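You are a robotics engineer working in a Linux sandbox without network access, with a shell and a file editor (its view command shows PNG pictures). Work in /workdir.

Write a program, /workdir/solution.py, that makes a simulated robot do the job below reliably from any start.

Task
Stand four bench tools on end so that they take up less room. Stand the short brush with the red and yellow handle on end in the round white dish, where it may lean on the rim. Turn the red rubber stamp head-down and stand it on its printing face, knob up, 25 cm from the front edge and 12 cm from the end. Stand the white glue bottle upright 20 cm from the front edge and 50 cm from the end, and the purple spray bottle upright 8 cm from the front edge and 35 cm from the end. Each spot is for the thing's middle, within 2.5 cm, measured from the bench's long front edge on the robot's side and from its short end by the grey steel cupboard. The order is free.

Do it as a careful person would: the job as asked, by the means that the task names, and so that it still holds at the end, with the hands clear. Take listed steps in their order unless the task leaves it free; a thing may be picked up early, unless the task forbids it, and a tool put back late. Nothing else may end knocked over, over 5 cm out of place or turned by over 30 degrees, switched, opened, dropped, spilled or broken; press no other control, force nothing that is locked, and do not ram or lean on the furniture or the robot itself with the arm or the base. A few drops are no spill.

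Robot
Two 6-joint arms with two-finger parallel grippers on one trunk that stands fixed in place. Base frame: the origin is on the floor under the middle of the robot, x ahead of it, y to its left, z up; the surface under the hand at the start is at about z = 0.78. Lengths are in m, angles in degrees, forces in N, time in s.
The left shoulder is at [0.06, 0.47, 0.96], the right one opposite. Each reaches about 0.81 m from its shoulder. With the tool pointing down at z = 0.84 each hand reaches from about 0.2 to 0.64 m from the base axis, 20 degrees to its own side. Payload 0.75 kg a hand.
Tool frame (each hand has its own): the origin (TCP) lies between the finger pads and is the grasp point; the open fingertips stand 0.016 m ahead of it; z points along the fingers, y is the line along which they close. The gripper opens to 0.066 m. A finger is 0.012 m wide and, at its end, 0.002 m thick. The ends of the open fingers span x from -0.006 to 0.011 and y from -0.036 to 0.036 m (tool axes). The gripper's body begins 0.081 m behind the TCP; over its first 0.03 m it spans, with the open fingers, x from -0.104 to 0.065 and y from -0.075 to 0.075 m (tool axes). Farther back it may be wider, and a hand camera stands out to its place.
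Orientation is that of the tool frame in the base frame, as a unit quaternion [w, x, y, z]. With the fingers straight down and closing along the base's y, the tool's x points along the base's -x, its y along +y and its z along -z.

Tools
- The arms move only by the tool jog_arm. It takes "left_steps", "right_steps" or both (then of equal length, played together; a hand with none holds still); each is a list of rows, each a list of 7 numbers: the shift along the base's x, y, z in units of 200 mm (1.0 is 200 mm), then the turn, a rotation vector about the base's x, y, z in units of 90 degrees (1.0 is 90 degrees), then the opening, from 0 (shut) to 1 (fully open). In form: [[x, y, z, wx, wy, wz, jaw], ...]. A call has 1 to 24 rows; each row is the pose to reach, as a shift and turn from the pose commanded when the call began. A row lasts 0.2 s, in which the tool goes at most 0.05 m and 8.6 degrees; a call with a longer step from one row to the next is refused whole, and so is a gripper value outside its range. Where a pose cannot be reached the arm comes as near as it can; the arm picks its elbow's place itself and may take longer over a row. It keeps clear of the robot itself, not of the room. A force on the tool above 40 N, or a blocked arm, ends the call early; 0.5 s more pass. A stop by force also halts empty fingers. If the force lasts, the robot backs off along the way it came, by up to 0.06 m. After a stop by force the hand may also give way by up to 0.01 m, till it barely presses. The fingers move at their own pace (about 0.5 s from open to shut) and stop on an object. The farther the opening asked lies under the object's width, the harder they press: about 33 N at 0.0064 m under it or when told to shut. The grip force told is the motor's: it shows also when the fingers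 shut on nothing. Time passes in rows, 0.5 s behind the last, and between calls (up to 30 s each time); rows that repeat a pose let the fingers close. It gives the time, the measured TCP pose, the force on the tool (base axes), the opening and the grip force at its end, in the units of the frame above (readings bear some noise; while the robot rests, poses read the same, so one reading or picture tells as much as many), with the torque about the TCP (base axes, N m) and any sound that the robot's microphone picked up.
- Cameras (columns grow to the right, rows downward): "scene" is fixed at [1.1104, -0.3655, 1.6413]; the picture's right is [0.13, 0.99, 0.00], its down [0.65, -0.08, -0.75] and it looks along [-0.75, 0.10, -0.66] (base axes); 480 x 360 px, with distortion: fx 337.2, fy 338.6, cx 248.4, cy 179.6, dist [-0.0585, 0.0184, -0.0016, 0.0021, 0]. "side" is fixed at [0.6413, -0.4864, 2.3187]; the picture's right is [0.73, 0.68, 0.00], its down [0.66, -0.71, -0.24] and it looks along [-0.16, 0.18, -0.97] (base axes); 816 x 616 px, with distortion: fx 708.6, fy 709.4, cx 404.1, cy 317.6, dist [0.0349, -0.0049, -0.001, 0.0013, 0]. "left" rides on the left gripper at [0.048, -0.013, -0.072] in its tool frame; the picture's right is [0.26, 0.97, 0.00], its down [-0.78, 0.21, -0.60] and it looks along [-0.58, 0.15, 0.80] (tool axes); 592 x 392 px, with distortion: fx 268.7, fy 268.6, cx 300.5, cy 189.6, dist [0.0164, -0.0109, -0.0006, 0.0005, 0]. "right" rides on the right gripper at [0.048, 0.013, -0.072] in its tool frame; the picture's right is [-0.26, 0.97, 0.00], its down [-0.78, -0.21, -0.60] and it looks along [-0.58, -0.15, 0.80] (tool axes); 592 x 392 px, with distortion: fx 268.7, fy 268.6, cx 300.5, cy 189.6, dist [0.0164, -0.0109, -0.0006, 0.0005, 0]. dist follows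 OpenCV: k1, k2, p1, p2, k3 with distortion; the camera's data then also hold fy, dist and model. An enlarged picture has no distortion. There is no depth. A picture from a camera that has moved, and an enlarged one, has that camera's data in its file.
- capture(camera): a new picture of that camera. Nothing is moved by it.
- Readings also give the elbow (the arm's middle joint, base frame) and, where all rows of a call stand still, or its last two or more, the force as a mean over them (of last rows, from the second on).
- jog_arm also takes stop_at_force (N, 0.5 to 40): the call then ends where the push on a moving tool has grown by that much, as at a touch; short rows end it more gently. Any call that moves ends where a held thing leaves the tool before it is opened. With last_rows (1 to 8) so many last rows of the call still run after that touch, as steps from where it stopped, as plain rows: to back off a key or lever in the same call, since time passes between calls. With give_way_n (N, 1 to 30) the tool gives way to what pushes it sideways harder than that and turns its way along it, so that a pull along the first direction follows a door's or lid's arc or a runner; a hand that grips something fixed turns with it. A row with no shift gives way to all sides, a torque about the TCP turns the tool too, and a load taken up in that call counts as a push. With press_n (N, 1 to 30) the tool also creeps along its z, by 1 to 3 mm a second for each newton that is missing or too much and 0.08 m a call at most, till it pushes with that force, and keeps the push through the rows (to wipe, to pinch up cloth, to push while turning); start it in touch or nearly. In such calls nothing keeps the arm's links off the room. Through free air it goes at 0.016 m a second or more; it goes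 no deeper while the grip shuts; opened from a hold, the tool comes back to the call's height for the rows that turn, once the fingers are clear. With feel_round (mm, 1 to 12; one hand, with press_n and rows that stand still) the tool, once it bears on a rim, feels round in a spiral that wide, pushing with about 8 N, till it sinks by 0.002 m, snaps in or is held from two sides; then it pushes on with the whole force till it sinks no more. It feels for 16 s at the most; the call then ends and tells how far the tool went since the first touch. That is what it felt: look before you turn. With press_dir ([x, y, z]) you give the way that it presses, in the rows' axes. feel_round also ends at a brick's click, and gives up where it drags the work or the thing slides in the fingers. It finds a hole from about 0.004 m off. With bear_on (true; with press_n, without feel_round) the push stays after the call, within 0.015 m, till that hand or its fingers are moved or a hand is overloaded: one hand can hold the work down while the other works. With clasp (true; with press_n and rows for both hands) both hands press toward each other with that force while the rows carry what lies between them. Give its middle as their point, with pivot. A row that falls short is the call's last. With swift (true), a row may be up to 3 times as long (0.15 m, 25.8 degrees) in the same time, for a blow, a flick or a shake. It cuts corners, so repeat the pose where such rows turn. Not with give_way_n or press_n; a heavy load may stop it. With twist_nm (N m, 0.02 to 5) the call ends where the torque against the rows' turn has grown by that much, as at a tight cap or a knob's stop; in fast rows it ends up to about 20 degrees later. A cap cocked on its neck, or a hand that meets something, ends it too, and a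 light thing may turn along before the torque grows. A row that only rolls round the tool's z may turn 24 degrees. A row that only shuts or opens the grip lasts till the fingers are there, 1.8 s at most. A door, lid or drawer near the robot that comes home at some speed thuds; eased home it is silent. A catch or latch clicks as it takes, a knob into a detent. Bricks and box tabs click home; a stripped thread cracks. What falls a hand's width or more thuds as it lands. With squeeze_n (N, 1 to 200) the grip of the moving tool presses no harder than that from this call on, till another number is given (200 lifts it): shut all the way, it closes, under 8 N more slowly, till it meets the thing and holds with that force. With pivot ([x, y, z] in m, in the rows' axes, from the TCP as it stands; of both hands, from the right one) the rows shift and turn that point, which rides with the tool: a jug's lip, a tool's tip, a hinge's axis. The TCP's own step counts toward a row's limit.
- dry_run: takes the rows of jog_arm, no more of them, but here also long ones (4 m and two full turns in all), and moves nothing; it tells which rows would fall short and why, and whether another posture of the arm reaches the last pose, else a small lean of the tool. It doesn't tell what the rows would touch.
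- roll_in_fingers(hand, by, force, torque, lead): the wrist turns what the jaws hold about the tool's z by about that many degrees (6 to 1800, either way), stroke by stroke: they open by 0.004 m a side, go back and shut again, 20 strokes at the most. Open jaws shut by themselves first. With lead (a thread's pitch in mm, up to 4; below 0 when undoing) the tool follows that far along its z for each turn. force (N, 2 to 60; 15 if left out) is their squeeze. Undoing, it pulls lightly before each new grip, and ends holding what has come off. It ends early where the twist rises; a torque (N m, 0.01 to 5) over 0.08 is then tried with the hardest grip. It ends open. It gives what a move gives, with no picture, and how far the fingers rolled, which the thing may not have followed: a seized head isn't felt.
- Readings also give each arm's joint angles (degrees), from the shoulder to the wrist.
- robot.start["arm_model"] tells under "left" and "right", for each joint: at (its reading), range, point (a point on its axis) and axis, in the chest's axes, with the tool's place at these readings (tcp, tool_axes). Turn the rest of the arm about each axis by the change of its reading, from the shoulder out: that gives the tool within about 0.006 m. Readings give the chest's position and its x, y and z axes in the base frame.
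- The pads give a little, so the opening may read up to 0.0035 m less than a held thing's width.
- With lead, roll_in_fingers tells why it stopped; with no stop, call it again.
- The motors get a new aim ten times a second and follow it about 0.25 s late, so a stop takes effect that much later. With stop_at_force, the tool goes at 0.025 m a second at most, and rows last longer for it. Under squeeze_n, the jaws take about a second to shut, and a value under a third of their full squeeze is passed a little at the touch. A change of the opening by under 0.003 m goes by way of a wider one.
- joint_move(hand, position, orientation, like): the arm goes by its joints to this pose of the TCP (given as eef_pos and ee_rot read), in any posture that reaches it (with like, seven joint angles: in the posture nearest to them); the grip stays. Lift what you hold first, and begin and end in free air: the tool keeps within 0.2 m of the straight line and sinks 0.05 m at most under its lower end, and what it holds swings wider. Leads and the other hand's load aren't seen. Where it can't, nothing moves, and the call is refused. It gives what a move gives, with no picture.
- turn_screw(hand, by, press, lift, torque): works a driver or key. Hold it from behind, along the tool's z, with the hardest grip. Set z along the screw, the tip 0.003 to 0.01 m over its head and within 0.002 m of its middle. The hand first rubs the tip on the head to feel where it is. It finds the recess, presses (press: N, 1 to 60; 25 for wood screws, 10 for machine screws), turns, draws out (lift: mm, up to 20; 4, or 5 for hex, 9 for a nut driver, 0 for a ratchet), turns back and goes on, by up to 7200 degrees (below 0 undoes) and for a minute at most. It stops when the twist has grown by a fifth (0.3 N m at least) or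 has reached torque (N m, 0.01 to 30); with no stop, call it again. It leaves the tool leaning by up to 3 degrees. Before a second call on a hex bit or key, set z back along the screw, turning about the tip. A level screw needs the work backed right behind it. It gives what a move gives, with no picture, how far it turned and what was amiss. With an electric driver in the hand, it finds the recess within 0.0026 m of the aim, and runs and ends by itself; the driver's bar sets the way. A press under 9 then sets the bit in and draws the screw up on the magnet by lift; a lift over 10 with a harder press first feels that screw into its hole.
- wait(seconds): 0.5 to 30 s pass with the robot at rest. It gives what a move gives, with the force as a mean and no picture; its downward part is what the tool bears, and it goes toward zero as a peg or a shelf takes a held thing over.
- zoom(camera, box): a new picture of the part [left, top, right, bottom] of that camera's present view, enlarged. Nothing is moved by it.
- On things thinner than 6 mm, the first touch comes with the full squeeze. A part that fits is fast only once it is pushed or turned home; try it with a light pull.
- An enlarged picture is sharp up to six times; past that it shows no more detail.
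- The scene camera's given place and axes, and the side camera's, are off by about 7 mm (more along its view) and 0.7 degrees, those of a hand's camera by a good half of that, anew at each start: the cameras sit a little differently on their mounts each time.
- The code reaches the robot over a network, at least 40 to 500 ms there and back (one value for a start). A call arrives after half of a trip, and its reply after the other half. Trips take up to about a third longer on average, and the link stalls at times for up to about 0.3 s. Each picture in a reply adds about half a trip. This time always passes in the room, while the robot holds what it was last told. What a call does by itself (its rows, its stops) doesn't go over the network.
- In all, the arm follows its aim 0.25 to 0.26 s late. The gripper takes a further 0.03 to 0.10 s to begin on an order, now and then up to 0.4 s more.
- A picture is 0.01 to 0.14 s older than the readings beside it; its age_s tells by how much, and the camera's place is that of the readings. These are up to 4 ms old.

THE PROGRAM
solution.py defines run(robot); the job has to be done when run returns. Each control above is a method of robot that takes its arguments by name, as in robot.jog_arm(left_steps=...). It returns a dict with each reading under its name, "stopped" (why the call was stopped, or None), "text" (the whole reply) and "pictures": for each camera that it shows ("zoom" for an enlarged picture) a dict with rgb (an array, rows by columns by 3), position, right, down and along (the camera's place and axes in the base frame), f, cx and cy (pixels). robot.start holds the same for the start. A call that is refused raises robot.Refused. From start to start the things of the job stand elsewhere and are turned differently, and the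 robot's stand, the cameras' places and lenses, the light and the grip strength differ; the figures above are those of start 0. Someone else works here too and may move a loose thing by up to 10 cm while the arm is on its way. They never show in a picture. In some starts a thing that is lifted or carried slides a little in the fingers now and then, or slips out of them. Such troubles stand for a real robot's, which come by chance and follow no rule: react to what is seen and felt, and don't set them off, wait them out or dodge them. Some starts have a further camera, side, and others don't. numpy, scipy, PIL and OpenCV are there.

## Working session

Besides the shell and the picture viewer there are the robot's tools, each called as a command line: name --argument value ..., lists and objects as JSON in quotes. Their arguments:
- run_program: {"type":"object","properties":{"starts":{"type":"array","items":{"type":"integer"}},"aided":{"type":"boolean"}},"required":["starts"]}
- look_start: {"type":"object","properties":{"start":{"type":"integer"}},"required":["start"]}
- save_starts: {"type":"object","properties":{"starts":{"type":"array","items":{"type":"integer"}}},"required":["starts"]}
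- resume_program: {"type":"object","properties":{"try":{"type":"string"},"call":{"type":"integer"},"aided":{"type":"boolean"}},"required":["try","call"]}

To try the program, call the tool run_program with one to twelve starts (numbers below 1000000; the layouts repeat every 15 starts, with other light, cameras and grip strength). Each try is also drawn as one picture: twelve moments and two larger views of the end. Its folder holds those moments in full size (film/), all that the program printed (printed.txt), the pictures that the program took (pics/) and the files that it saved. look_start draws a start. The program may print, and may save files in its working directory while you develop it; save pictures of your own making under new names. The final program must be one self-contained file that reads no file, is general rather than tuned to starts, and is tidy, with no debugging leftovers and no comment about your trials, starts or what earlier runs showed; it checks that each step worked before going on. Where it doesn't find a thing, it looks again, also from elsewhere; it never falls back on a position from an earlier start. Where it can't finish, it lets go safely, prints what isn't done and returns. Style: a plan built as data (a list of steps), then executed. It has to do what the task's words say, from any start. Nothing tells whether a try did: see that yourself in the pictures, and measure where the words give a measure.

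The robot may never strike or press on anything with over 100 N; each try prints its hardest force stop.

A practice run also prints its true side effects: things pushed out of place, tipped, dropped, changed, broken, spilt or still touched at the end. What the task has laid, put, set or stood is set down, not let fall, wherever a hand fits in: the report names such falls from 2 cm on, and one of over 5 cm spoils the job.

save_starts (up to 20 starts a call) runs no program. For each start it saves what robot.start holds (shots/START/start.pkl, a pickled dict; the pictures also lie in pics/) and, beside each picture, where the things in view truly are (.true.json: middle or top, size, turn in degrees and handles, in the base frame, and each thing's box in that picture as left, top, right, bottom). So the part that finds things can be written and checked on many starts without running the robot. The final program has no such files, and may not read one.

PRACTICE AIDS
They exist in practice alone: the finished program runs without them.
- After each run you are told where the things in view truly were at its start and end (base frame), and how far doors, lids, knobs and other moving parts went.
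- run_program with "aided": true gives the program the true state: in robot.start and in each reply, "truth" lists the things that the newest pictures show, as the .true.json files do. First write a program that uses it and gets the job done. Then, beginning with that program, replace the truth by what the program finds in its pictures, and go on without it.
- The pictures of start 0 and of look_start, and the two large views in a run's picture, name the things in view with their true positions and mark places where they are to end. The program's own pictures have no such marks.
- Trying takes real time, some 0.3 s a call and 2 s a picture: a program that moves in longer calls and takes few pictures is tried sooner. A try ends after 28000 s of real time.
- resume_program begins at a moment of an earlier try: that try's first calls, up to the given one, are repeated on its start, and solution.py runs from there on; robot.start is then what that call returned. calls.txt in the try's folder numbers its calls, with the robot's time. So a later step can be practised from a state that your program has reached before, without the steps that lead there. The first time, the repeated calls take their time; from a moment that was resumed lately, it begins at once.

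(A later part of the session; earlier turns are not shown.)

```bash
cd /workdir; cat src/20_view.py; cat src/30_arm.py; cat dev/rec.py
```

```text
# ----------------------------------------------------------------------------------- pictures

class View:
    """One picture with the lens and the pose of its camera."""

    def __init__(self, camera, picture):
        self.camera, self.rgb = camera, picture["rgb"]
        axes = np.array([picture["right"], picture["down"], picture["along"]]).T
        self.pose = frame(Rotation.from_matrix(axes).as_matrix(), picture["position"])
        self.focal = np.array([picture["f"], picture.get("fy", picture["f"])])
        self.centre = np.array([picture["cx"], picture["cy"]])
        self.dist = np.array(picture.get("dist", np.zeros(5)), float)
        self.size = np.array(self.rgb.shape[1::-1])

    def project(self, points):
        """Pixels and depths of points."""
        local = (points - self.pose[:3, 3].astype(points.dtype)) @ self.pose[:3, :3].astype(points.dtype)
        depth = local[..., 2]
        ahead = np.maximum(depth, 1e-3)
        x, y = np.clip(local[..., 0] / ahead, -1.8, 1.8), np.clip(local[..., 1] / ahead, -1.8, 1.8)
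        if self.dist.any():
            k1, k2, p1, p2, k3 = self.dist.tolist()
            r = x * x + y * y
            gain = 1 + r * (k1 + r * (k2 + r * k3))
            x, y = (x * gain + 2 * p1 * x * y + p2 * (r + 2 * x * x),
                    y * gain + p1 * (r + 2 * y * y) + 2 * p2 * x * y)
        pixels = np.stack([x, y], -1) * self.focal.astype(points.dtype) + self.centre.astype(points.dtype)
        return np.where(depth[..., None] > 0.01, pixels, -1000), depth

    def sample(self, image, points):
        """The image's values at a two-dimensional array of points, 0 outside the picture."""
        pixels = self.project(points)[0].astype(np.float32)
        return cv2.remap(image, pixels, None, cv2.INTER_LINEAR)


AREA = np.array([[0.1, -0.6], [0.8, 0.55]])     # the part of the base's xy plane that is mapped
MM = 0.001
FLOOR_PLAN = np.stack(np.broadcast_arrays(
    np.arange(*AREA[:, 0], MM)[:, None], np.arange(*AREA[:, 1], MM), TOP), -1).astype(np.float32)


def tints(rgb):
    """Red over green, green over blue and brightness, all as logarithms."""
    r, g, b = np.moveaxis(np.log(rgb.astype(np.float32) + 4), -1, 0)
    return np.stack([r - g, g - b, (r + g + b) / 3], -1)


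def bench_tint(plan):
    """The colour of the bench top in a picture that is mapped onto it."""
    tint = tints(plan[::3, ::3])
    salmon = ((tint > (0.08, 0.0, 3.9)) & (tint < (0.6, 0.45, 6))).all(-1)
    return np.median(tint[salmon], axis=0) if salmon.sum() > 100 else None


def bare_bench(image, tint):
    """Where an image shows the bench top, its specks included."""
    off = tints(cv2.GaussianBlur(image, (0, 0), 1)) - tint
    bare = (abs(off[..., 0]) < 0.14) & (abs(off[..., 1]) < 0.11) & (off[..., 2] > -0.6)
    bare = cv2.morphologyEx(bare.astype(np.uint8), cv2.MORPH_OPEN, np.ones((3, 3), np.uint8))
    holes = ndimage.label(bare == 0)[0]
    return (bare > 0) | (np.bincount(holes.ravel())[holes] < 250)


def shrunk(mask, pixels):
    return cv2.erode(mask.astype(np.uint8), np.ones((2 * pixels + 1,) * 2, np.uint8)) > 0


@dataclass
class Specks:
    """Light and dark specks of the bench top as one picture shows them."""
    rays: np.ndarray            # directions in the camera's axes
    signs: np.ndarray           # 1 for light, -1 for dark
    spread: np.ndarray          # how far each may be off on the bench

    def on_bench(self, camera):
        rays = self.rays @ camera[:3, :3].T
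        return camera[:2, 3] + rays[:, :2] * (TOP - camera[2, 3]) / np.minimum(rays[:, 2:], -0.05)

    def marks(self, camera):
        return np.c_[self.on_bench(camera), self.signs]

    def __getitem__(self, chosen):
        return Specks(self.rays[chosen], self.signs[chosen], self.spread[chosen])


def find_specks(view):
    plan = view.sample(view.rgb, FLOOR_PLAN)
    tint = bench_tint(plan)
    if tint is None:
        return Specks(np.zeros((0, 3)), np.zeros(0), np.zeros(0))
    bare = shrunk(bare_bench(plan, tint), 3)
    weight = bare.astype(np.float32)
    light = np.log(plan[..., 1:].mean(-1, dtype=np.float32) + 4) * weight
    fine, coarse = (cv2.GaussianBlur(light, (0, 0), s) / (cv2.GaussianBlur(weight, (0, 0), s) + 1e-4)
                    for s in (2, 6))
    inner = np.pad(shrunk(bare, 4)[1:-1, 1:-1], 1)
    points, signs = [], []
    for sign in (1, -1):
        u = sign * (fine - coarse)
        i, j = np.nonzero((u == cv2.dilate(u, np.ones((7, 7), np.uint8))) & (u > 0.025) & inner)
        gx, gy = (u[i + 1, j] - u[i - 1, j]) / 2, (u[i, j + 1] - u[i, j - 1]) / 2
        xx, yy = u[i + 1, j] + u[i - 1, j] - 2 * u[i, j], u[i, j + 1] + u[i, j - 1] - 2 * u[i, j]
        xy = (u[i + 1, j + 1] + u[i - 1, j - 1] - u[i + 1, j - 1] - u[i - 1, j + 1]) / 4
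        det = xx * yy - xy * xy
        round_ = det > 0.16 * (xx + yy) ** 2
        peak = np.c_[xy * gy - yy * gx, xy * gx - xx * gy, 0 * det][round_] / det[round_, None]
        points.append(FLOOR_PLAN[i, j][round_] + peak * MM)
        signs.append(np.full(len(peak), sign))
    rays = (np.vstack(points) - view.pose[:3, 3]) @ view.pose[:3, :3]
    pixel = rays[:, 2] ** 2 / view.focal[0] / (view.pose[2, 3] - TOP)
    specks = Specks(rays / np.linalg.norm(rays, axis=1, keepdims=True), np.concatenate(signs),
                    0.0003 + 0.2 * pixel)
    return specks[pixel < 0.0045]


@dataclass
class Match:
    pose: np.ndarray            # of the camera
    information: np.ndarray     # what the specks alone tell of that pose, 6x6
    specks: np.ndarray          # indices of the matched specks
    marks: np.ndarray           # indices of their landmarks


def match_specks(specks, marks, guess, covariance, least):
    """The camera pose near the guess that lays the most specks on the landmarks, or None."""
    if min(len(specks.rays), len(marks)) < least:
        return None

    def on_bench(six):
        return specks.on_bench(nudged(guess, six))

    cell, tree, prior = 0.004, cKDTree(marks), inverse(covariance)
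    draws = np.random.default_rng(0).multivariate_normal(np.zeros(6), covariance, 300)
    draws[0] = 0
    wander = np.median([np.linalg.norm(on_bench(d) - on_bench(draws[0]), axis=1) for d in draws[:30]])
    cells = int(min(4 * wander, 0.09) / cell) + 2
    alike = specks.signs[:, None] == marks[:, 2]
    votes = []
    for six in draws[:300 if wander > 0.008 else 30]:
        gaps = (marks[None, :, :2] - on_bench(six)[:, None])[alike] / cell + cells
        gaps = gaps[((gaps > 0) & (gaps < 2 * cells)).all(1)].astype(int)
        tally = np.bincount(gaps @ (2 * cells, 1), minlength=4 * cells ** 2).reshape(2 * cells, -1)
        tally = tally[1:, 1:] + tally[:-1, 1:] + tally[1:, :-1] + tally[:-1, :-1]
        peak = np.array(np.unravel_index(tally.argmax(), tally.shape))
        votes.append((tally.max(), six + np.r_[(peak + 1 - cells) * cell, 0, 0, 0, 0]))
    best = None
    for _, six in sorted(votes, key=lambda vote: -vote[0])[:8]:
        for tolerance in (0.007, 0.005, 0.004, 0.003, 0.002, 0.002, 0.002):
            points = on_bench(six)
            gaps, nearest = tree.query(np.c_[points, specks.signs])
            hit = gaps < tolerance
            slope = (jacobian(on_bench, six) / specks.spread[:, None, None])[hit]
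            miss = ((marks[nearest, :2] - points) / specks.spread[:, None])[hit]
            weight = 1 / (1 + (miss ** 2).sum(1) / (2 + tolerance / MM))
            information = np.einsum("n,nia,nib->ab", weight, slope, slope)
            six = six + np.linalg.solve(information + prior,
                                        np.einsum("n,nia,ni->a", weight, slope, miss) - prior @ six)
        if hit.sum() >= least and six @ prior @ six < 60:
            best = Match(nudged(guess, six), information, np.nonzero(hit)[0], nearest[hit])
            least = hit.sum() + 1
    return best


# --------------------------------------------------------------------------------------- arms

UPPER_ARM, FOREARM, HAND = (0.0596, 0, 0.3), (0, 0, 0.3), (0, 0, 0.1997)
# The wrist stays bent one way, clear of its straight pose, and all joints clear of their stops.
JOINT_LOW = np.array([-60, -60, 24, -168, 14, -168]) * DEG
JOINT_HIGH = np.array([120, 66, 165, 168, 120, 168]) * DEG
PARK = np.array([-20, -30, 90, 0, 100, 0]) * DEG
OPENING = 0.066

# The errors of an arm, as one vector, and how large they are expected to be.
OFFSET, SAG, BASE, MOUNT, PLAY = (slice(k, k + 6) for k in range(0, 30, 6))
ERROR_SPREAD = np.r_[[3 * DEG] * 6, [3 * DEG] * 6, [0.001] * 3, [0.15 * DEG] * 3,
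                     [0.003] * 3, [0.4 * DEG] * 3, [0.2 * DEG] * 6]


class Linkage:
    """The kinematics of one arm, and the errors by which the true arm differs from its readings."""

    def __init__(self, start, side):
        model = start["arm_model"][side]
        self.shoulder = shift(np.add(start["chest position"], model["point"][1]))
        self.up = Z * np.sign(model["axis"][0][2])
        self.errors = np.zeros(len(ERROR_SPREAD))
        self.covariance = np.diag(ERROR_SPREAD ** 2)

    def links(self, q):
        """The frames that the six joints carry; the last is the tool's."""
        frames, pose = [], self.shoulder
        for k, (reach, axis) in enumerate([((0, 0, 0), self.up), ((0, 0, 0), Y), (UPPER_ARM, Y),
                                           (FOREARM, self.up), ((0, 0, 0), Y), (HAND, self.up)]):
            pose = pose @ shift(reach) @ turn(axis, q[..., k])
            frames.append(pose)
        return frames

    def nominal(self, q):
        return self.links(q)[-1]

    def nominal_joints(self, tool):
        """The joint angles of a tool pose; NaN where it is out of reach."""
        wrist = (inverse(self.shoulder) @ tool @ shift(np.negative(HAND)))[..., :3, 3]
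        upper, fore = np.linalg.norm(UPPER_ARM), FOREARM[2]
        crook = np.arctan2(UPPER_ARM[0], UPPER_ARM[2])
        cosine = ((wrist ** 2).sum(-1) - upper ** 2 - fore ** 2) / (2 * upper * fore)
        bend = np.arccos(np.where(abs(cosine) < 1, cosine, np.nan))
        swing = np.arctan2(wrist[..., 1], wrist[..., 0])
        lean = (np.arctan2(np.hypot(wrist[..., 0], wrist[..., 1]), wrist[..., 2])
                - np.arctan2(fore * np.sin(bend), upper + fore * np.cos(bend)) - crook)
        rest = turn(Y, -(lean + bend + crook)) @ turn(Z, -swing) @ tool
        sign = self.up[2]
        return np.stack([sign * swing, lean, bend + crook,
                         sign * np.arctan2(rest[..., 1, 2], rest[..., 0, 2]),
                         np.arccos(np.clip(rest[..., 2, 2], -1, 1)),
                         sign * np.arctan2(rest[..., 2, 1], -rest[..., 2, 0])], -1)

    def levers(self, q):
        """The lever by which the hand's weight pulls at each joint."""
        links = self.links(q)
        middle = placed(links[-1], np.array([[-0.015, 0, -0.12]]))[..., 0, :]
        axes = (self.up, Y, Y, self.up, Y, self.up)
        return np.stack([np.cross(middle - link[..., :3, 3], link[..., :3, :3] @ axis)[..., 2]
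                         for link, axis in zip(links, axes)], -1)

    def _bias(self, q, errors):
        return errors[OFFSET] + errors[PLAY] + errors[SAG] * self.levers(q)

    def _base(self, errors):
        return self.shoulder @ twist(errors[BASE]) @ inverse(self.shoulder)

    def tool(self, q, errors=None):
        """The true tool pose at these readings."""
        errors = self.errors if errors is None else errors
        return self._base(errors) @ self.nominal(q + self._bias(q, errors))

    def camera(self, q, mount, errors=None):
        errors = self.errors if errors is None else errors
        return self.tool(q, errors) @ mount @ twist(errors[MOUNT])

    def joints(self, tool):
        """The readings at which the tool truly has this pose; NaN where it cannot."""
        true = self.nominal_joints(inverse(self._base(self.errors)) @ tool)
        q = true - self._bias(true - self.errors[OFFSET], self.errors)
        allowed = ((q > JOINT_LOW) & (q < JOINT_HIGH)).all(-1, keepdims=True)
        return np.where(allowed, q, np.nan)

    def forget_play(self, share):
        """The play in the joints changes as they move."""
        keep = np.ones(len(self.errors))
        keep[PLAY] = np.sqrt(1 - share)
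        self.errors *= keep
        self.covariance = self.covariance * np.outer(keep, keep) + np.diag((1 - keep ** 2) * ERROR_SPREAD ** 2)

    def expect_camera(self, q, mount):
        """The hand camera's pose, and how it depends on the errors."""
        pose = self.camera(q, mount)
        return pose, jacobian(lambda e: difference(self.camera(q, mount, e), pose), self.errors)

    def learn(self, q, mount, match):
        """Takes in a measured pose of the hand camera."""
        pose, slope = self.expect_camera(q, mount)
        expected = slope @ self.covariance @ slope.T
        gain = self.covariance @ slope.T @ inverse(expected)
        self.errors += gain @ difference(match.pose, pose)
        self.covariance -= gain @ (expected - inverse(inverse(expected) + match.information)) @ gain.T



# ---- development recorder
import pickle as _pickle, time as _time
class _Recorder:
    def __init__(self, robot):
        self.robot, self.Refused, self.start = robot, robot.Refused, robot.start
        self.log = [('start', {}, self._slim(robot.start))]
        self.truth = {t['name']: t for t in robot.start.get('truth', []) or []}
    def _slim(self, r):
        r = dict(r); r['pictures'] = {c: {k: v for k, v in p.items() if k != 'rgb'} for c, p in r.get('pictures', {}).items()}
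        return r
    def __getattr__(self, name):
        def call(**kw):
            try: r = getattr(self.robot, name)(**kw)
            except self.Refused as e:
                self.log.append((name, kw, {'refused': str(e)})); raise
            self.log.append((name, kw, self._slim(r)))
            for t in r.get('truth', []) or []: self.truth[t['name']] = dict(t, call=len(self.log) - 1)
            return r
        return call
    def save(self, **extra):
        _pickle.dump(dict(log=self.log, **extra), open('rec.pkl', 'wb'))
```

View /workdir/start0/pics/000_side.png

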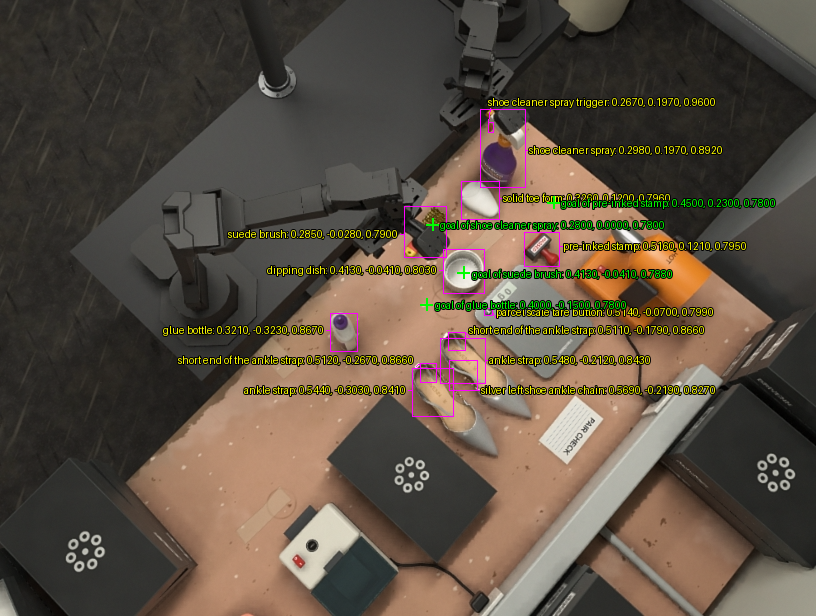

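View /workdir/start0/pics/000_scene.png

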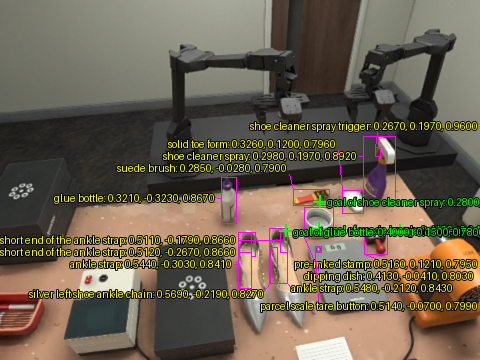

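```bash
cd /workdir; cat dev/base1.py; cat dev/e3.py; cat dev/lg.py; cat mos.py; ls v | head -80
```

```text
OFF={'left':np.array([1.45,0.55,-0.3,-3.5,-0.47,-2.35]),'right':np.array([0.02,0.15,0.05,-1.58,1.9,-2.25])}
def qread(a):
    return min(ik(a.h,*a.read()) or [a.q()],key=lambda c:np.abs(c-a.q()).sum())
def qcmd(a):
    return min(ik(a.h,a.p,a.R),key=lambda c:np.abs(c-a.q()).sum())
def true(a): return fk(a.h,qread(a)+OFF[a.h])
def want(a,p,R,like=None):
    like=a.q() if like is None else like
    c=[q for q in ik(a.h,np.array(p,float),R) if q[4]>0]
    return min(c,key=lambda c:np.abs(c-like).sum())-OFF[a.h]
def trim(a,p,R,n=3,tag=''):
    q=want(a,p,R)
    for k in range(n+1):
        e=q-qread(a); tp,tR=true(a)
        if k==n: print(' trim',tag,((tp-p)*1e3).round(1),np.degrees(rv(tR@R.T)).round(1),a.bot.last[a.h+'_ft_force'],a.bot.last[a.h+'_grip_width'])
        if k<n: a.line(*fk(a.h,qcmd(a)+e),hold=1)
def slide(a,p,R,step=0.01,**kw):
    """straight move keeping the present lead of command over reading"""
    lead=qcmd(a)-qread(a)
    return a.line(*fk(a.h,want(a,p,R)+lead),step=step,hold=1,**kw)
def dirv(y): return np.array([np.cos(np.radians(y)),np.sin(np.radians(y)),0])
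Z=np.array([0,0,1.])
def see(b,X,name,half=0.1,cams=('scene','side')):
    b.truth.pop(name,None)
    for c in cams: b.zoom(c,X,half,name)
    t=b.truth.get(name); print('   TRUTH',t and [t[k] for k in ('centre','yaw','tilt','foot_top_z')])
def down(A,p,R,n=8):
    for k in range(n):
        A.line(A.p-Z*0.003,hold=1); trim(A,p,R,0)
def run(robot):
    b=Bot(robot); L,A=b.left,b.right; S=('scene',)
    for a in (L,A):
        q=a.q(); q[1]-=20; a.joints(q)
    L.joints(np.array([-20,-30,90,0,100,0.]))
    R=tool(90,40,0)
    A.joints(want(A,[0.29,-0.04,1.05],R)); A.line(*fk('right',want(A,[0.29,-0.04,0.89],R))); b.cap('right','hand')
    b.keep(robot.zoom(camera='right',box=[130,40,470,265])['pictures']['zoom'],'right','hz')
    A.line(A.p+Z*0.16)
    t=b.truth['glue bottle']; c=np.array(t['centre'])
    p=np.array([c[0],c[1],0.78+0.148]); R=tool(t['yaw'],0,0); p=p-R[:,0]*0.003
    A.joints(want(A,p+Z*0.12,R)); A.line(*fk('right',want(A,p+Z*0.05,R))); trim(A,p+Z*0.05,R,2); b.cap('right','hand')
    slide(A,p,R); trim(A,p,R,1); b.cap('right','hand'); A.grip(0,5); trim(A,p,R,0,'shut'); see(b,c+Z*0.03,'glue bottle',0.12,S)
    slide(A,p+Z*0.03,R); trim(A,p+Z*0.03,R,1); see(b,c+Z*0.03,'glue bottle',0.12,S); b.cap('right','hand')
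    R=tool(-45,0,0); p=np.array([0.4,-0.15,p[2]])
    A.line(*fk('right',want(A,p+Z*0.03,R))); trim(A,p+Z*0.012,R,2); see(b,p-Z*0.03,'glue bottle',0.12,S)
    down(A,p,R); A.grip(1,4); A.line(A.p+Z*0.1,step=0.02); see(b,p-Z*0.05,'glue bottle',0.12)
    R=tool(45,20,0); p=np.array([0.27,-0.28,0.88]); A.joints(want(A,p+Z*0.15,R)); A.line(*fk('right',want(A,p,R))); b.cap('right','hand')
    A.line(A.p+Z*0.2); A.joints(np.array([-20,-30,90,0,100,0.]))
    A=L
    t=b.truth['shoe cleaner spray']; c=np.array(t['centre'])
    p=np.array([c[0]+0.008,c[1],0.78+0.19]); R=tool(t['yaw'],0,0); p=p-R[:,0]*0.003
    A.joints(want(A,p+Z*0.13,R)); A.line(*fk(A.h,want(A,p+Z*0.07,R))); trim(A,p+Z*0.07,R,2); b.cap(A.h,'hand')
    slide(A,p,R); trim(A,p,R,1); b.cap(A.h,'hand'); A.grip(0,5); trim(A,p,R,0,'shut'); see(b,c+Z*0.03,'shoe cleaner spray',0.14,S)
    slide(A,p+Z*0.05,R); trim(A,p+Z*0.05,R,0);trim(A,p+Z*0.05,R,1); see(b,c+Z*0.05,'shoe cleaner spray',0.14,S); b.cap(A.h,'hand')
    R=tool(-70,0,0); p=np.array([0.4,0.25,p[2]])
    A.line(*fk(A.h,want(A,p+Z*0.05,R))); trim(A,p+Z*0.012,R,2); see(b,p-Z*0.06,'shoe cleaner spray',0.14,S)
    down(A,p,R,10); A.grip(1,4); A.line(A.p+Z*0.1,step=0.02); see(b,p-Z*0.08,'shoe cleaner spray',0.14)
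    b.save()
import pickle,sys,numpy as np,cv2
sys.path.insert(0,'/workdir')
from mos import mosaic
def load(run): return pickle.load(open(f'/workdir/runs/{run}/log.pkl','rb'))
def show(log,sel,out,cols=3,w=600,h=400):
    idx=[i for i,e in enumerate(log) if sel(e)] if callable(sel) else sel
    mosaic([log[i]['pic']['rgb'][:,:,::-1].copy() for i in idx],out,cols,w,h,[f"{i} {log[i]['cam']} {log[i]['tag']}" for i in idx])
def rectify(v,o,a,b,ra,rb,px=4):
    A,B=np.meshgrid(np.arange(ra[0]*px,ra[1]*px)/px,np.arange(rb[1]*px,rb[0]*px,-1)/px)
    X=np.array(o)+A[...,None]*1e-3*np.array(a)+B[...,None]*1e-3*np.array(b)
    uv=v.project(X).astype(np.float32); im=cv2.remap(v.rgb,uv[...,0],uv[...,1],cv2.INTER_CUBIC)[:,:,::-1].copy()
    ov=im.copy()
    for t in range(-300,300,10):
        c=(0,255,0) if t%50==0 else (255,255,0)
        cv2.line(ov,((t-ra[0])*px,0),((t-ra[0])*px,9999),c,1); cv2.line(ov,(0,(rb[1]-t)*px),(9999,(rb[1]-t)*px),c,1)
    im=cv2.addWeighted(im,0.7,ov,0.3,0)
    for t in range(-300,300,20):
        cv2.putText(im,str(t),((t-ra[0])*px+1,im.shape[0]-3),0,0.35,(0,255,0),1); cv2.putText(im,str(t),(1,(rb[1]-t)*px-2),0,0.35,(0,255,0),1)
    return im
import cv2,numpy as np,sys
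def mosaic(files,out,cols=3,w=600,h=450,labels=None):
    ims=[]
    for k,f in enumerate(files):
        im=cv2.imread(f) if isinstance(f,str) else f
        s=min(w/im.shape[1],h/im.shape[0])
        im=cv2.resize(im,None,fx=s,fy=s,interpolation=cv2.INTER_AREA if s<1 else cv2.INTER_CUBIC)
        c=np.zeros((h,w,3),np.uint8); c[:im.shape[0],:im.shape[1]]=im[:h,:w]
        lab=labels[k] if labels else (f.split('/')[-1] if isinstance(f,str) else str(k))
        cv2.putText(c,lab,(5,16),0,0.5,(0,255,0),1)
        ims.append(c)
    while len(ims)%cols: ims.append(np.zeros((h,w,3),np.uint8))
    cv2.imwrite(out,np.vstack([np.hstack(ims[i:i+cols]) for i in range(0,len(ims),cols)]))
if __name__=='__main__':
    mosaic(sys.argv[5:],sys.argv[1],int(sys.argv[2]),int(sys.argv[3]),int(sys.argv[4]))
a.png
all_scene.png
all_side.png
b.png
```

```bash
cd /workdir; cat dev/base0.py; cat /tmp/t3.py; cat /tmp/summ.py; tail -30 runs/008_start0/calls.txt
```

```text
import numpy as np, cv2, pickle
from scipy.spatial.transform import Rotation as Rot
np.set_printoptions(precision=4,suppress=True,linewidth=160)
def rx(a): return Rot.from_rotvec([np.radians(a),0,0]).as_matrix()
def ry(a): return Rot.from_rotvec([0,np.radians(a),0]).as_matrix()
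def rz(a): return Rot.from_rotvec([0,0,np.radians(a)]).as_matrix()
def rv(R): return Rot.from_matrix(R).as_rotvec()
def ex(w): return Rot.from_rotvec(w).as_matrix()
def quat(q): return Rot.from_quat([q[1],q[2],q[3],q[0]]).as_matrix()
DOWN=ry(180)
def tool(heading,tilt,roll): return rz(heading)@ry(180-tilt)@rz(roll)
SH={'left':np.array([0.06,0.47,0.96]),'right':np.array([0.06,-0.47,0.96])}
SG={'left':-1,'right':1}
def fk(h,q):
    s=SG[h]
    R=rz(s*q[0])@ry(q[1]); e=SH[h]+R@[0.0596,0,0.3]
    R=R@ry(q[2]); w=e+R@[0,0,0.3]
    R=R@rz(s*q[3])@ry(q[4])@rz(s*q[5])
    return w+R@[0,0,0.1997],R
def ik(h,p,R):
    s=SG[h]; w=p-R[:,2]*0.1997-SH[h]
    a=np.degrees(np.arctan2(w[1],w[0])); r=np.hypot(w[0],w[1]); d=np.linalg.norm(w)
    L=np.hypot(0.0596,0.3); off=np.degrees(np.arctan2(0.0596,0.3))
    c=(d*d-L*L-0.09)/(2*L*0.3)
    if abs(c)>1: return []
    b=np.arccos(c)
    q2=np.degrees(np.arctan2(r,w[2])-np.arctan2(0.3*np.sin(b),L+0.3*np.cos(b)))-off
    q3=np.degrees(b)+off
    M=(rz(a)@ry(q2+q3)).T@R
    out=[]
    for f in (1,-1):
        q5=f*np.degrees(np.arccos(np.clip(M[2,2],-1,1)))
        q4=np.degrees(np.arctan2(f*M[1,2],f*M[0,2])); q6=np.degrees(np.arctan2(f*M[2,1],-f*M[2,0]))
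        q=np.array([s*a,q2,q3,s*q4,q5,s*q6])
        if np.all(q>[-175,-104,2,-175,-105,-175]) and np.all(q<[175,70,178,175,126,175]): out.append(q)
    return out
class Arm:
    def __init__(s,bot,h):
        s.bot=bot;s.h=h;s.p,s.R=s.read();s.jaw=1.0
    def read(s): 
        r=s.bot.last; return np.array(r[s.h+'_eef_pos']),quat(r[s.h+'_ee_rot'])
    def q(s): return np.delete(np.array(s.bot.last[s.h+'_joint angles']),2)
    def play(s,poses,jaw=None,**kw):
        if jaw is not None: s.jaw=jaw
        for i in range(0,len(poses),18):
            ch=poses[i:i+18]
            rows=[[*map(float,(p-s.p)/0.2),*map(float,rv(R@s.R.T)/(np.pi/2)),float(s.jaw)] for p,R in ch]
            r=s.bot.note(s.bot.robot.jog_arm(**{s.h+'_steps':rows},**kw))
            if r['stopped']:
                print('STOP',r['stopped']); s.p,s.R=s.read(); return r
            s.p,s.R=ch[-1]
        return r
    def line(s,p,R=None,step=0.04,hold=0,**kw):
        p=np.array(p,float); R=s.R if R is None else R
        w=rv(R@s.R.T); n=int(max(np.linalg.norm(p-s.p)/step,np.degrees(np.linalg.norm(w))/8))+1
        return s.play([(s.p+(p-s.p)*k/n,ex(w*k/n)@s.R) for k in range(1,n+1)]+[(p,R)]*hold,**kw)
    def joints(s,q,**kw):
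        q0=min(ik(s.h,s.p,s.R),key=lambda c:np.abs(c-s.q()).sum())
        n=1
        while True:
            P=[fk(s.h,q0+(q-q0)*k/n) for k in range(n+1)]
            if all(np.linalg.norm(a[0]-b[0])<0.045 and np.linalg.norm(rv(a[1]@b[1].T))<np.radians(8) for a,b in zip(P,P[1:])): break
            n+=1
        return s.play(P[1:],**kw)
    def goto(s,p,R,**kw):
        c=ik(s.h,np.array(p,float),R)
        if not c: print('no ik',p); return None
        return s.joints(min(c,key=lambda c:np.abs(c-s.q()).sum()),**kw)
    def grip(s,jaw,n=4,**kw): return s.play([(s.p,s.R)]*n,jaw=jaw,**kw)
    def show(s,tag=''):
        p,R=s.read(); r=s.bot.last
        print(tag,s.h,'p',p,'err mm',((p-s.p)*1e3).round(1),'deg',np.degrees(rv(R@s.R.T)).round(1),'q',s.q(),'F',r[s.h+'_ft_force'],'w',r[s.h+'_grip_width'],r[s.h+'_finger_force'])
class Bot:
    def __init__(s,robot):
        s.robot=robot;s.last=robot.start;s.log=[]
        s.truth={}
        s.note(robot.start)
        s.left=Arm(s,'left');s.right=Arm(s,'right')
        s.cams=robot.start['pictures']
    def note(s,r):
        if 'left_eef_pos' in r: s.last=r
        for t in r.get('truth',[]) or []: s.truth[t['name']]=t
        return r
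    def keep(s,pic,cam,tag):
        s.log.append(dict(tag=tag,cam=cam,pic=pic,read={k:v for k,v in s.last.items() if k not in('pictures','text')},truth=dict(s.truth)))
        return pic
    def cap(s,cam,tag=''):
        r=s.note(s.robot.capture(camera=cam)); return s.keep(r['pictures'][cam],cam,tag)
    def zoom(s,cam,X,half,tag=''):
        p=s.cams[cam]; d=np.array(X)-p['position']; z=d@p['along']
        u,v=p['cx']+p['f']*(d@p['right'])/z,p['cy']+p['f']*(d@p['down'])/z; h=half*p['f']/z
        H,W=p['rgb'].shape[:2]; w=h*W/H
        u=np.clip(u,w,W-w);v=np.clip(v,h,H-h)
        r=s.note(s.robot.zoom(camera=cam,box=[int(u-w),int(v-h),int(u+w),int(v+h)]))
        return s.keep(r['pictures']['zoom'],cam,tag)
    def save(s): pickle.dump(dict(start=s.robot.start,log=s.log),open('log.pkl','wb'))
import sys; sys.path.insert(0,'/workdir')
from dev.lg import *
from dev.cal0 import *
np.set_printoptions(precision=2,suppress=True,linewidth=170)
V=pickle.load(open('/tmp/V.pkl','rb'))
H=[v for v in V if 'q' in v]
for v in H: v['tau']=gravity(v['cam'],v['q']); v['mp']=v['tR'].T@(v['p0']-v['tp']); v['mR']=v['tR'].T@v['R0']
for h in ('left','right'):
    mp=np.mean([v['mp'] for v in H if v['cam']==h],0); mR=Rot.from_matrix([v['mR'] for v in H if v['cam']==h]).mean().as_matrix()
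    print(h,mp*1e3,np.std([v['mp'] for v in H if v['cam']==h],0)*1e3)
    for v in H:
        if v['cam']==h: v['mp'],v['mR']=mp,mR
D=np.pi/180
armsig=np.r_[[3*D]*6,[0.5*D]*6,[0.003]*3,[0.4*D]*3,[float(sys.argv[1])]*7,[float(sys.argv[1])*3]*3]
NA=len(armsig)
sig=np.r_[[0.007]*3,[0.7*D]*3,[0.007]*3,[0.7*D]*3,armsig,armsig,np.tile([0.2*D]*6,len(H))]
ids=np.concatenate([v['ids'] for v in V]); S=np.concatenate([v['sig']/(v['p'][2]-TOP) for v in V])
def pose(v,x,k):
    if 'q' not in v:
        y=x[:6] if v['cam']=='scene' else x[6:12]
        return v['p0']+y[:3],ex(y[3:])@v['R0']
    a=x[12:12+NA] if v['cam']=='left' else x[12+NA:12+2*NA]
    y=x[12+2*NA+6*k:][:6]
    t,R,_,_=chain(v['cam'],v['q']+a[:6]+a[6:12]*v['tau']+y,a[18:22])
    B=ex(a[25:28]); t=SH[v['cam']]+B@(t-SH[v['cam']])+a[22:25]; R=B@R
    return t+R@(v['mp']+a[12:15]),R@ex(a[15:18])@v['mR']
def res(z):
    x=z*sig; G=[];Hh=[]
    for k,v in enumerate(V):
        p,R=pose(v,x,k-6); G.append(drop(p,R,v['ray'])); Hh.append(np.full(len(v['ray']),p[2]-TOP))
    G=np.vstack(G); s=S*np.concatenate(Hh)*0.5; w=1/s**2
    m=np.stack([np.bincount(ids,w*G[:,c])/(np.bincount(ids,w)+1e-9) for c in (0,1)],1)
    r=((G-m[ids])/s[:,None]).ravel()
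    return np.r_[r,z]
r=least_squares(res,np.zeros(len(sig)),method='lm',max_nfev=8*len(sig))
x=r.x*sig; print('chi',np.mean(r.fun[:-len(sig)]**2),np.sum(r.x**2)); sd=np.sqrt(np.diag(np.linalg.inv(r.jac.T@r.jac)))*sig
for n,o in (('scene',0),('side',6)): print(n,x[o:o+3]*1e3,x[o+3:o+6]/D,sd[o:o+3]*1e3)
for n,o in (('left',12),('right',12+NA)):
    for a in (x[o:o+NA],sd[o:o+NA]): print(n,'off',a[:6]/D,'sag',a[6:12]/D,'mount',a[12:15]*1e3,a[15:18]/D,'\n   len',a[18:25]*1e3,a[25:28]/D)
for k,v in enumerate(H): print(v['i'],x[12+2*NA+6*k:][:6]/D,v['tau'],v['F'])
pickle.dump({v['i']:pose(v,x,k-6) for k,v in enumerate(V)},open('/tmp/poses.pkl','wb'))
def toolpose(v,x,k):
    a=x[12:12+NA] if v['cam']=='left' else x[12+NA:12+2*NA]
    y=x[12+2*NA+6*k:][:6]
    t,R,_,_=chain(v['cam'],v['q']+a[:6]+a[6:12]*v['tau']+y,a[18:22])
    B=ex(a[25:28]); return SH[v['cam']]+B@(t-SH[v['cam']])+a[22:25],B@R
pickle.dump({v['i']:toolpose(v,x,k) for k,v in enumerate(H)},open('/tmp/tools.pkl','wb'))
import json,glob,pickle,sys
for i in map(int,sys.argv[1:]):
    s=pickle.load(open(f'shots/{i}/start.pkl','rb'))
    print('=====',i,list(s['pictures']),s['left_eef_pos'],s['right_eef_pos'],s['chest position'], s['pictures']['scene']['position'], s['pictures'].get('side',{}).get('position'))
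    T={}
    for f in glob.glob(f'shots/{i}/pics/*.true.json'):
        for t in json.load(open(f))['things']:
            T[t['name']]=t
    for n in sorted(T):
        t=T[n]
        if 'strap' in n or 'chain' in n or 'trigger' in n or 'button' in n: continue
        print('  ',n,t.get('centre',t.get('top')),t.get('size'),t.get('yaw'),t.get('tilt'))
46 58.0 s jog_arm
47 59.0 s jog_arm
48 59.2 s capture
49 61.5 s jog_arm
50 62.5 s jog_arm
51 62.6 s capture
52 64.6 s jog_arm
53 64.7 s zoom
54 66.8 s jog_arm
55 67.8 s jog_arm
56 68.0 s zoom
57 68.2 s capture
58 70.8 s jog_arm
59 71.8 s jog_arm
60 72.8 s jog_arm
61 73.0 s zoom
62 74.1 s jog_arm
63 75.1 s jog_arm
64 76.1 s jog_arm
65 77.2 s jog_arm
66 78.2 s jog_arm
67 79.2 s jog_arm
68 80.3 s jog_arm
69 81.3 s jog_arm
70 82.3 s jog_arm
71 83.3 s jog_arm
72 85.0 s jog_arm
73 86.8 s jog_arm
74 87.0 s zoom
75 87.2 s zoom
```

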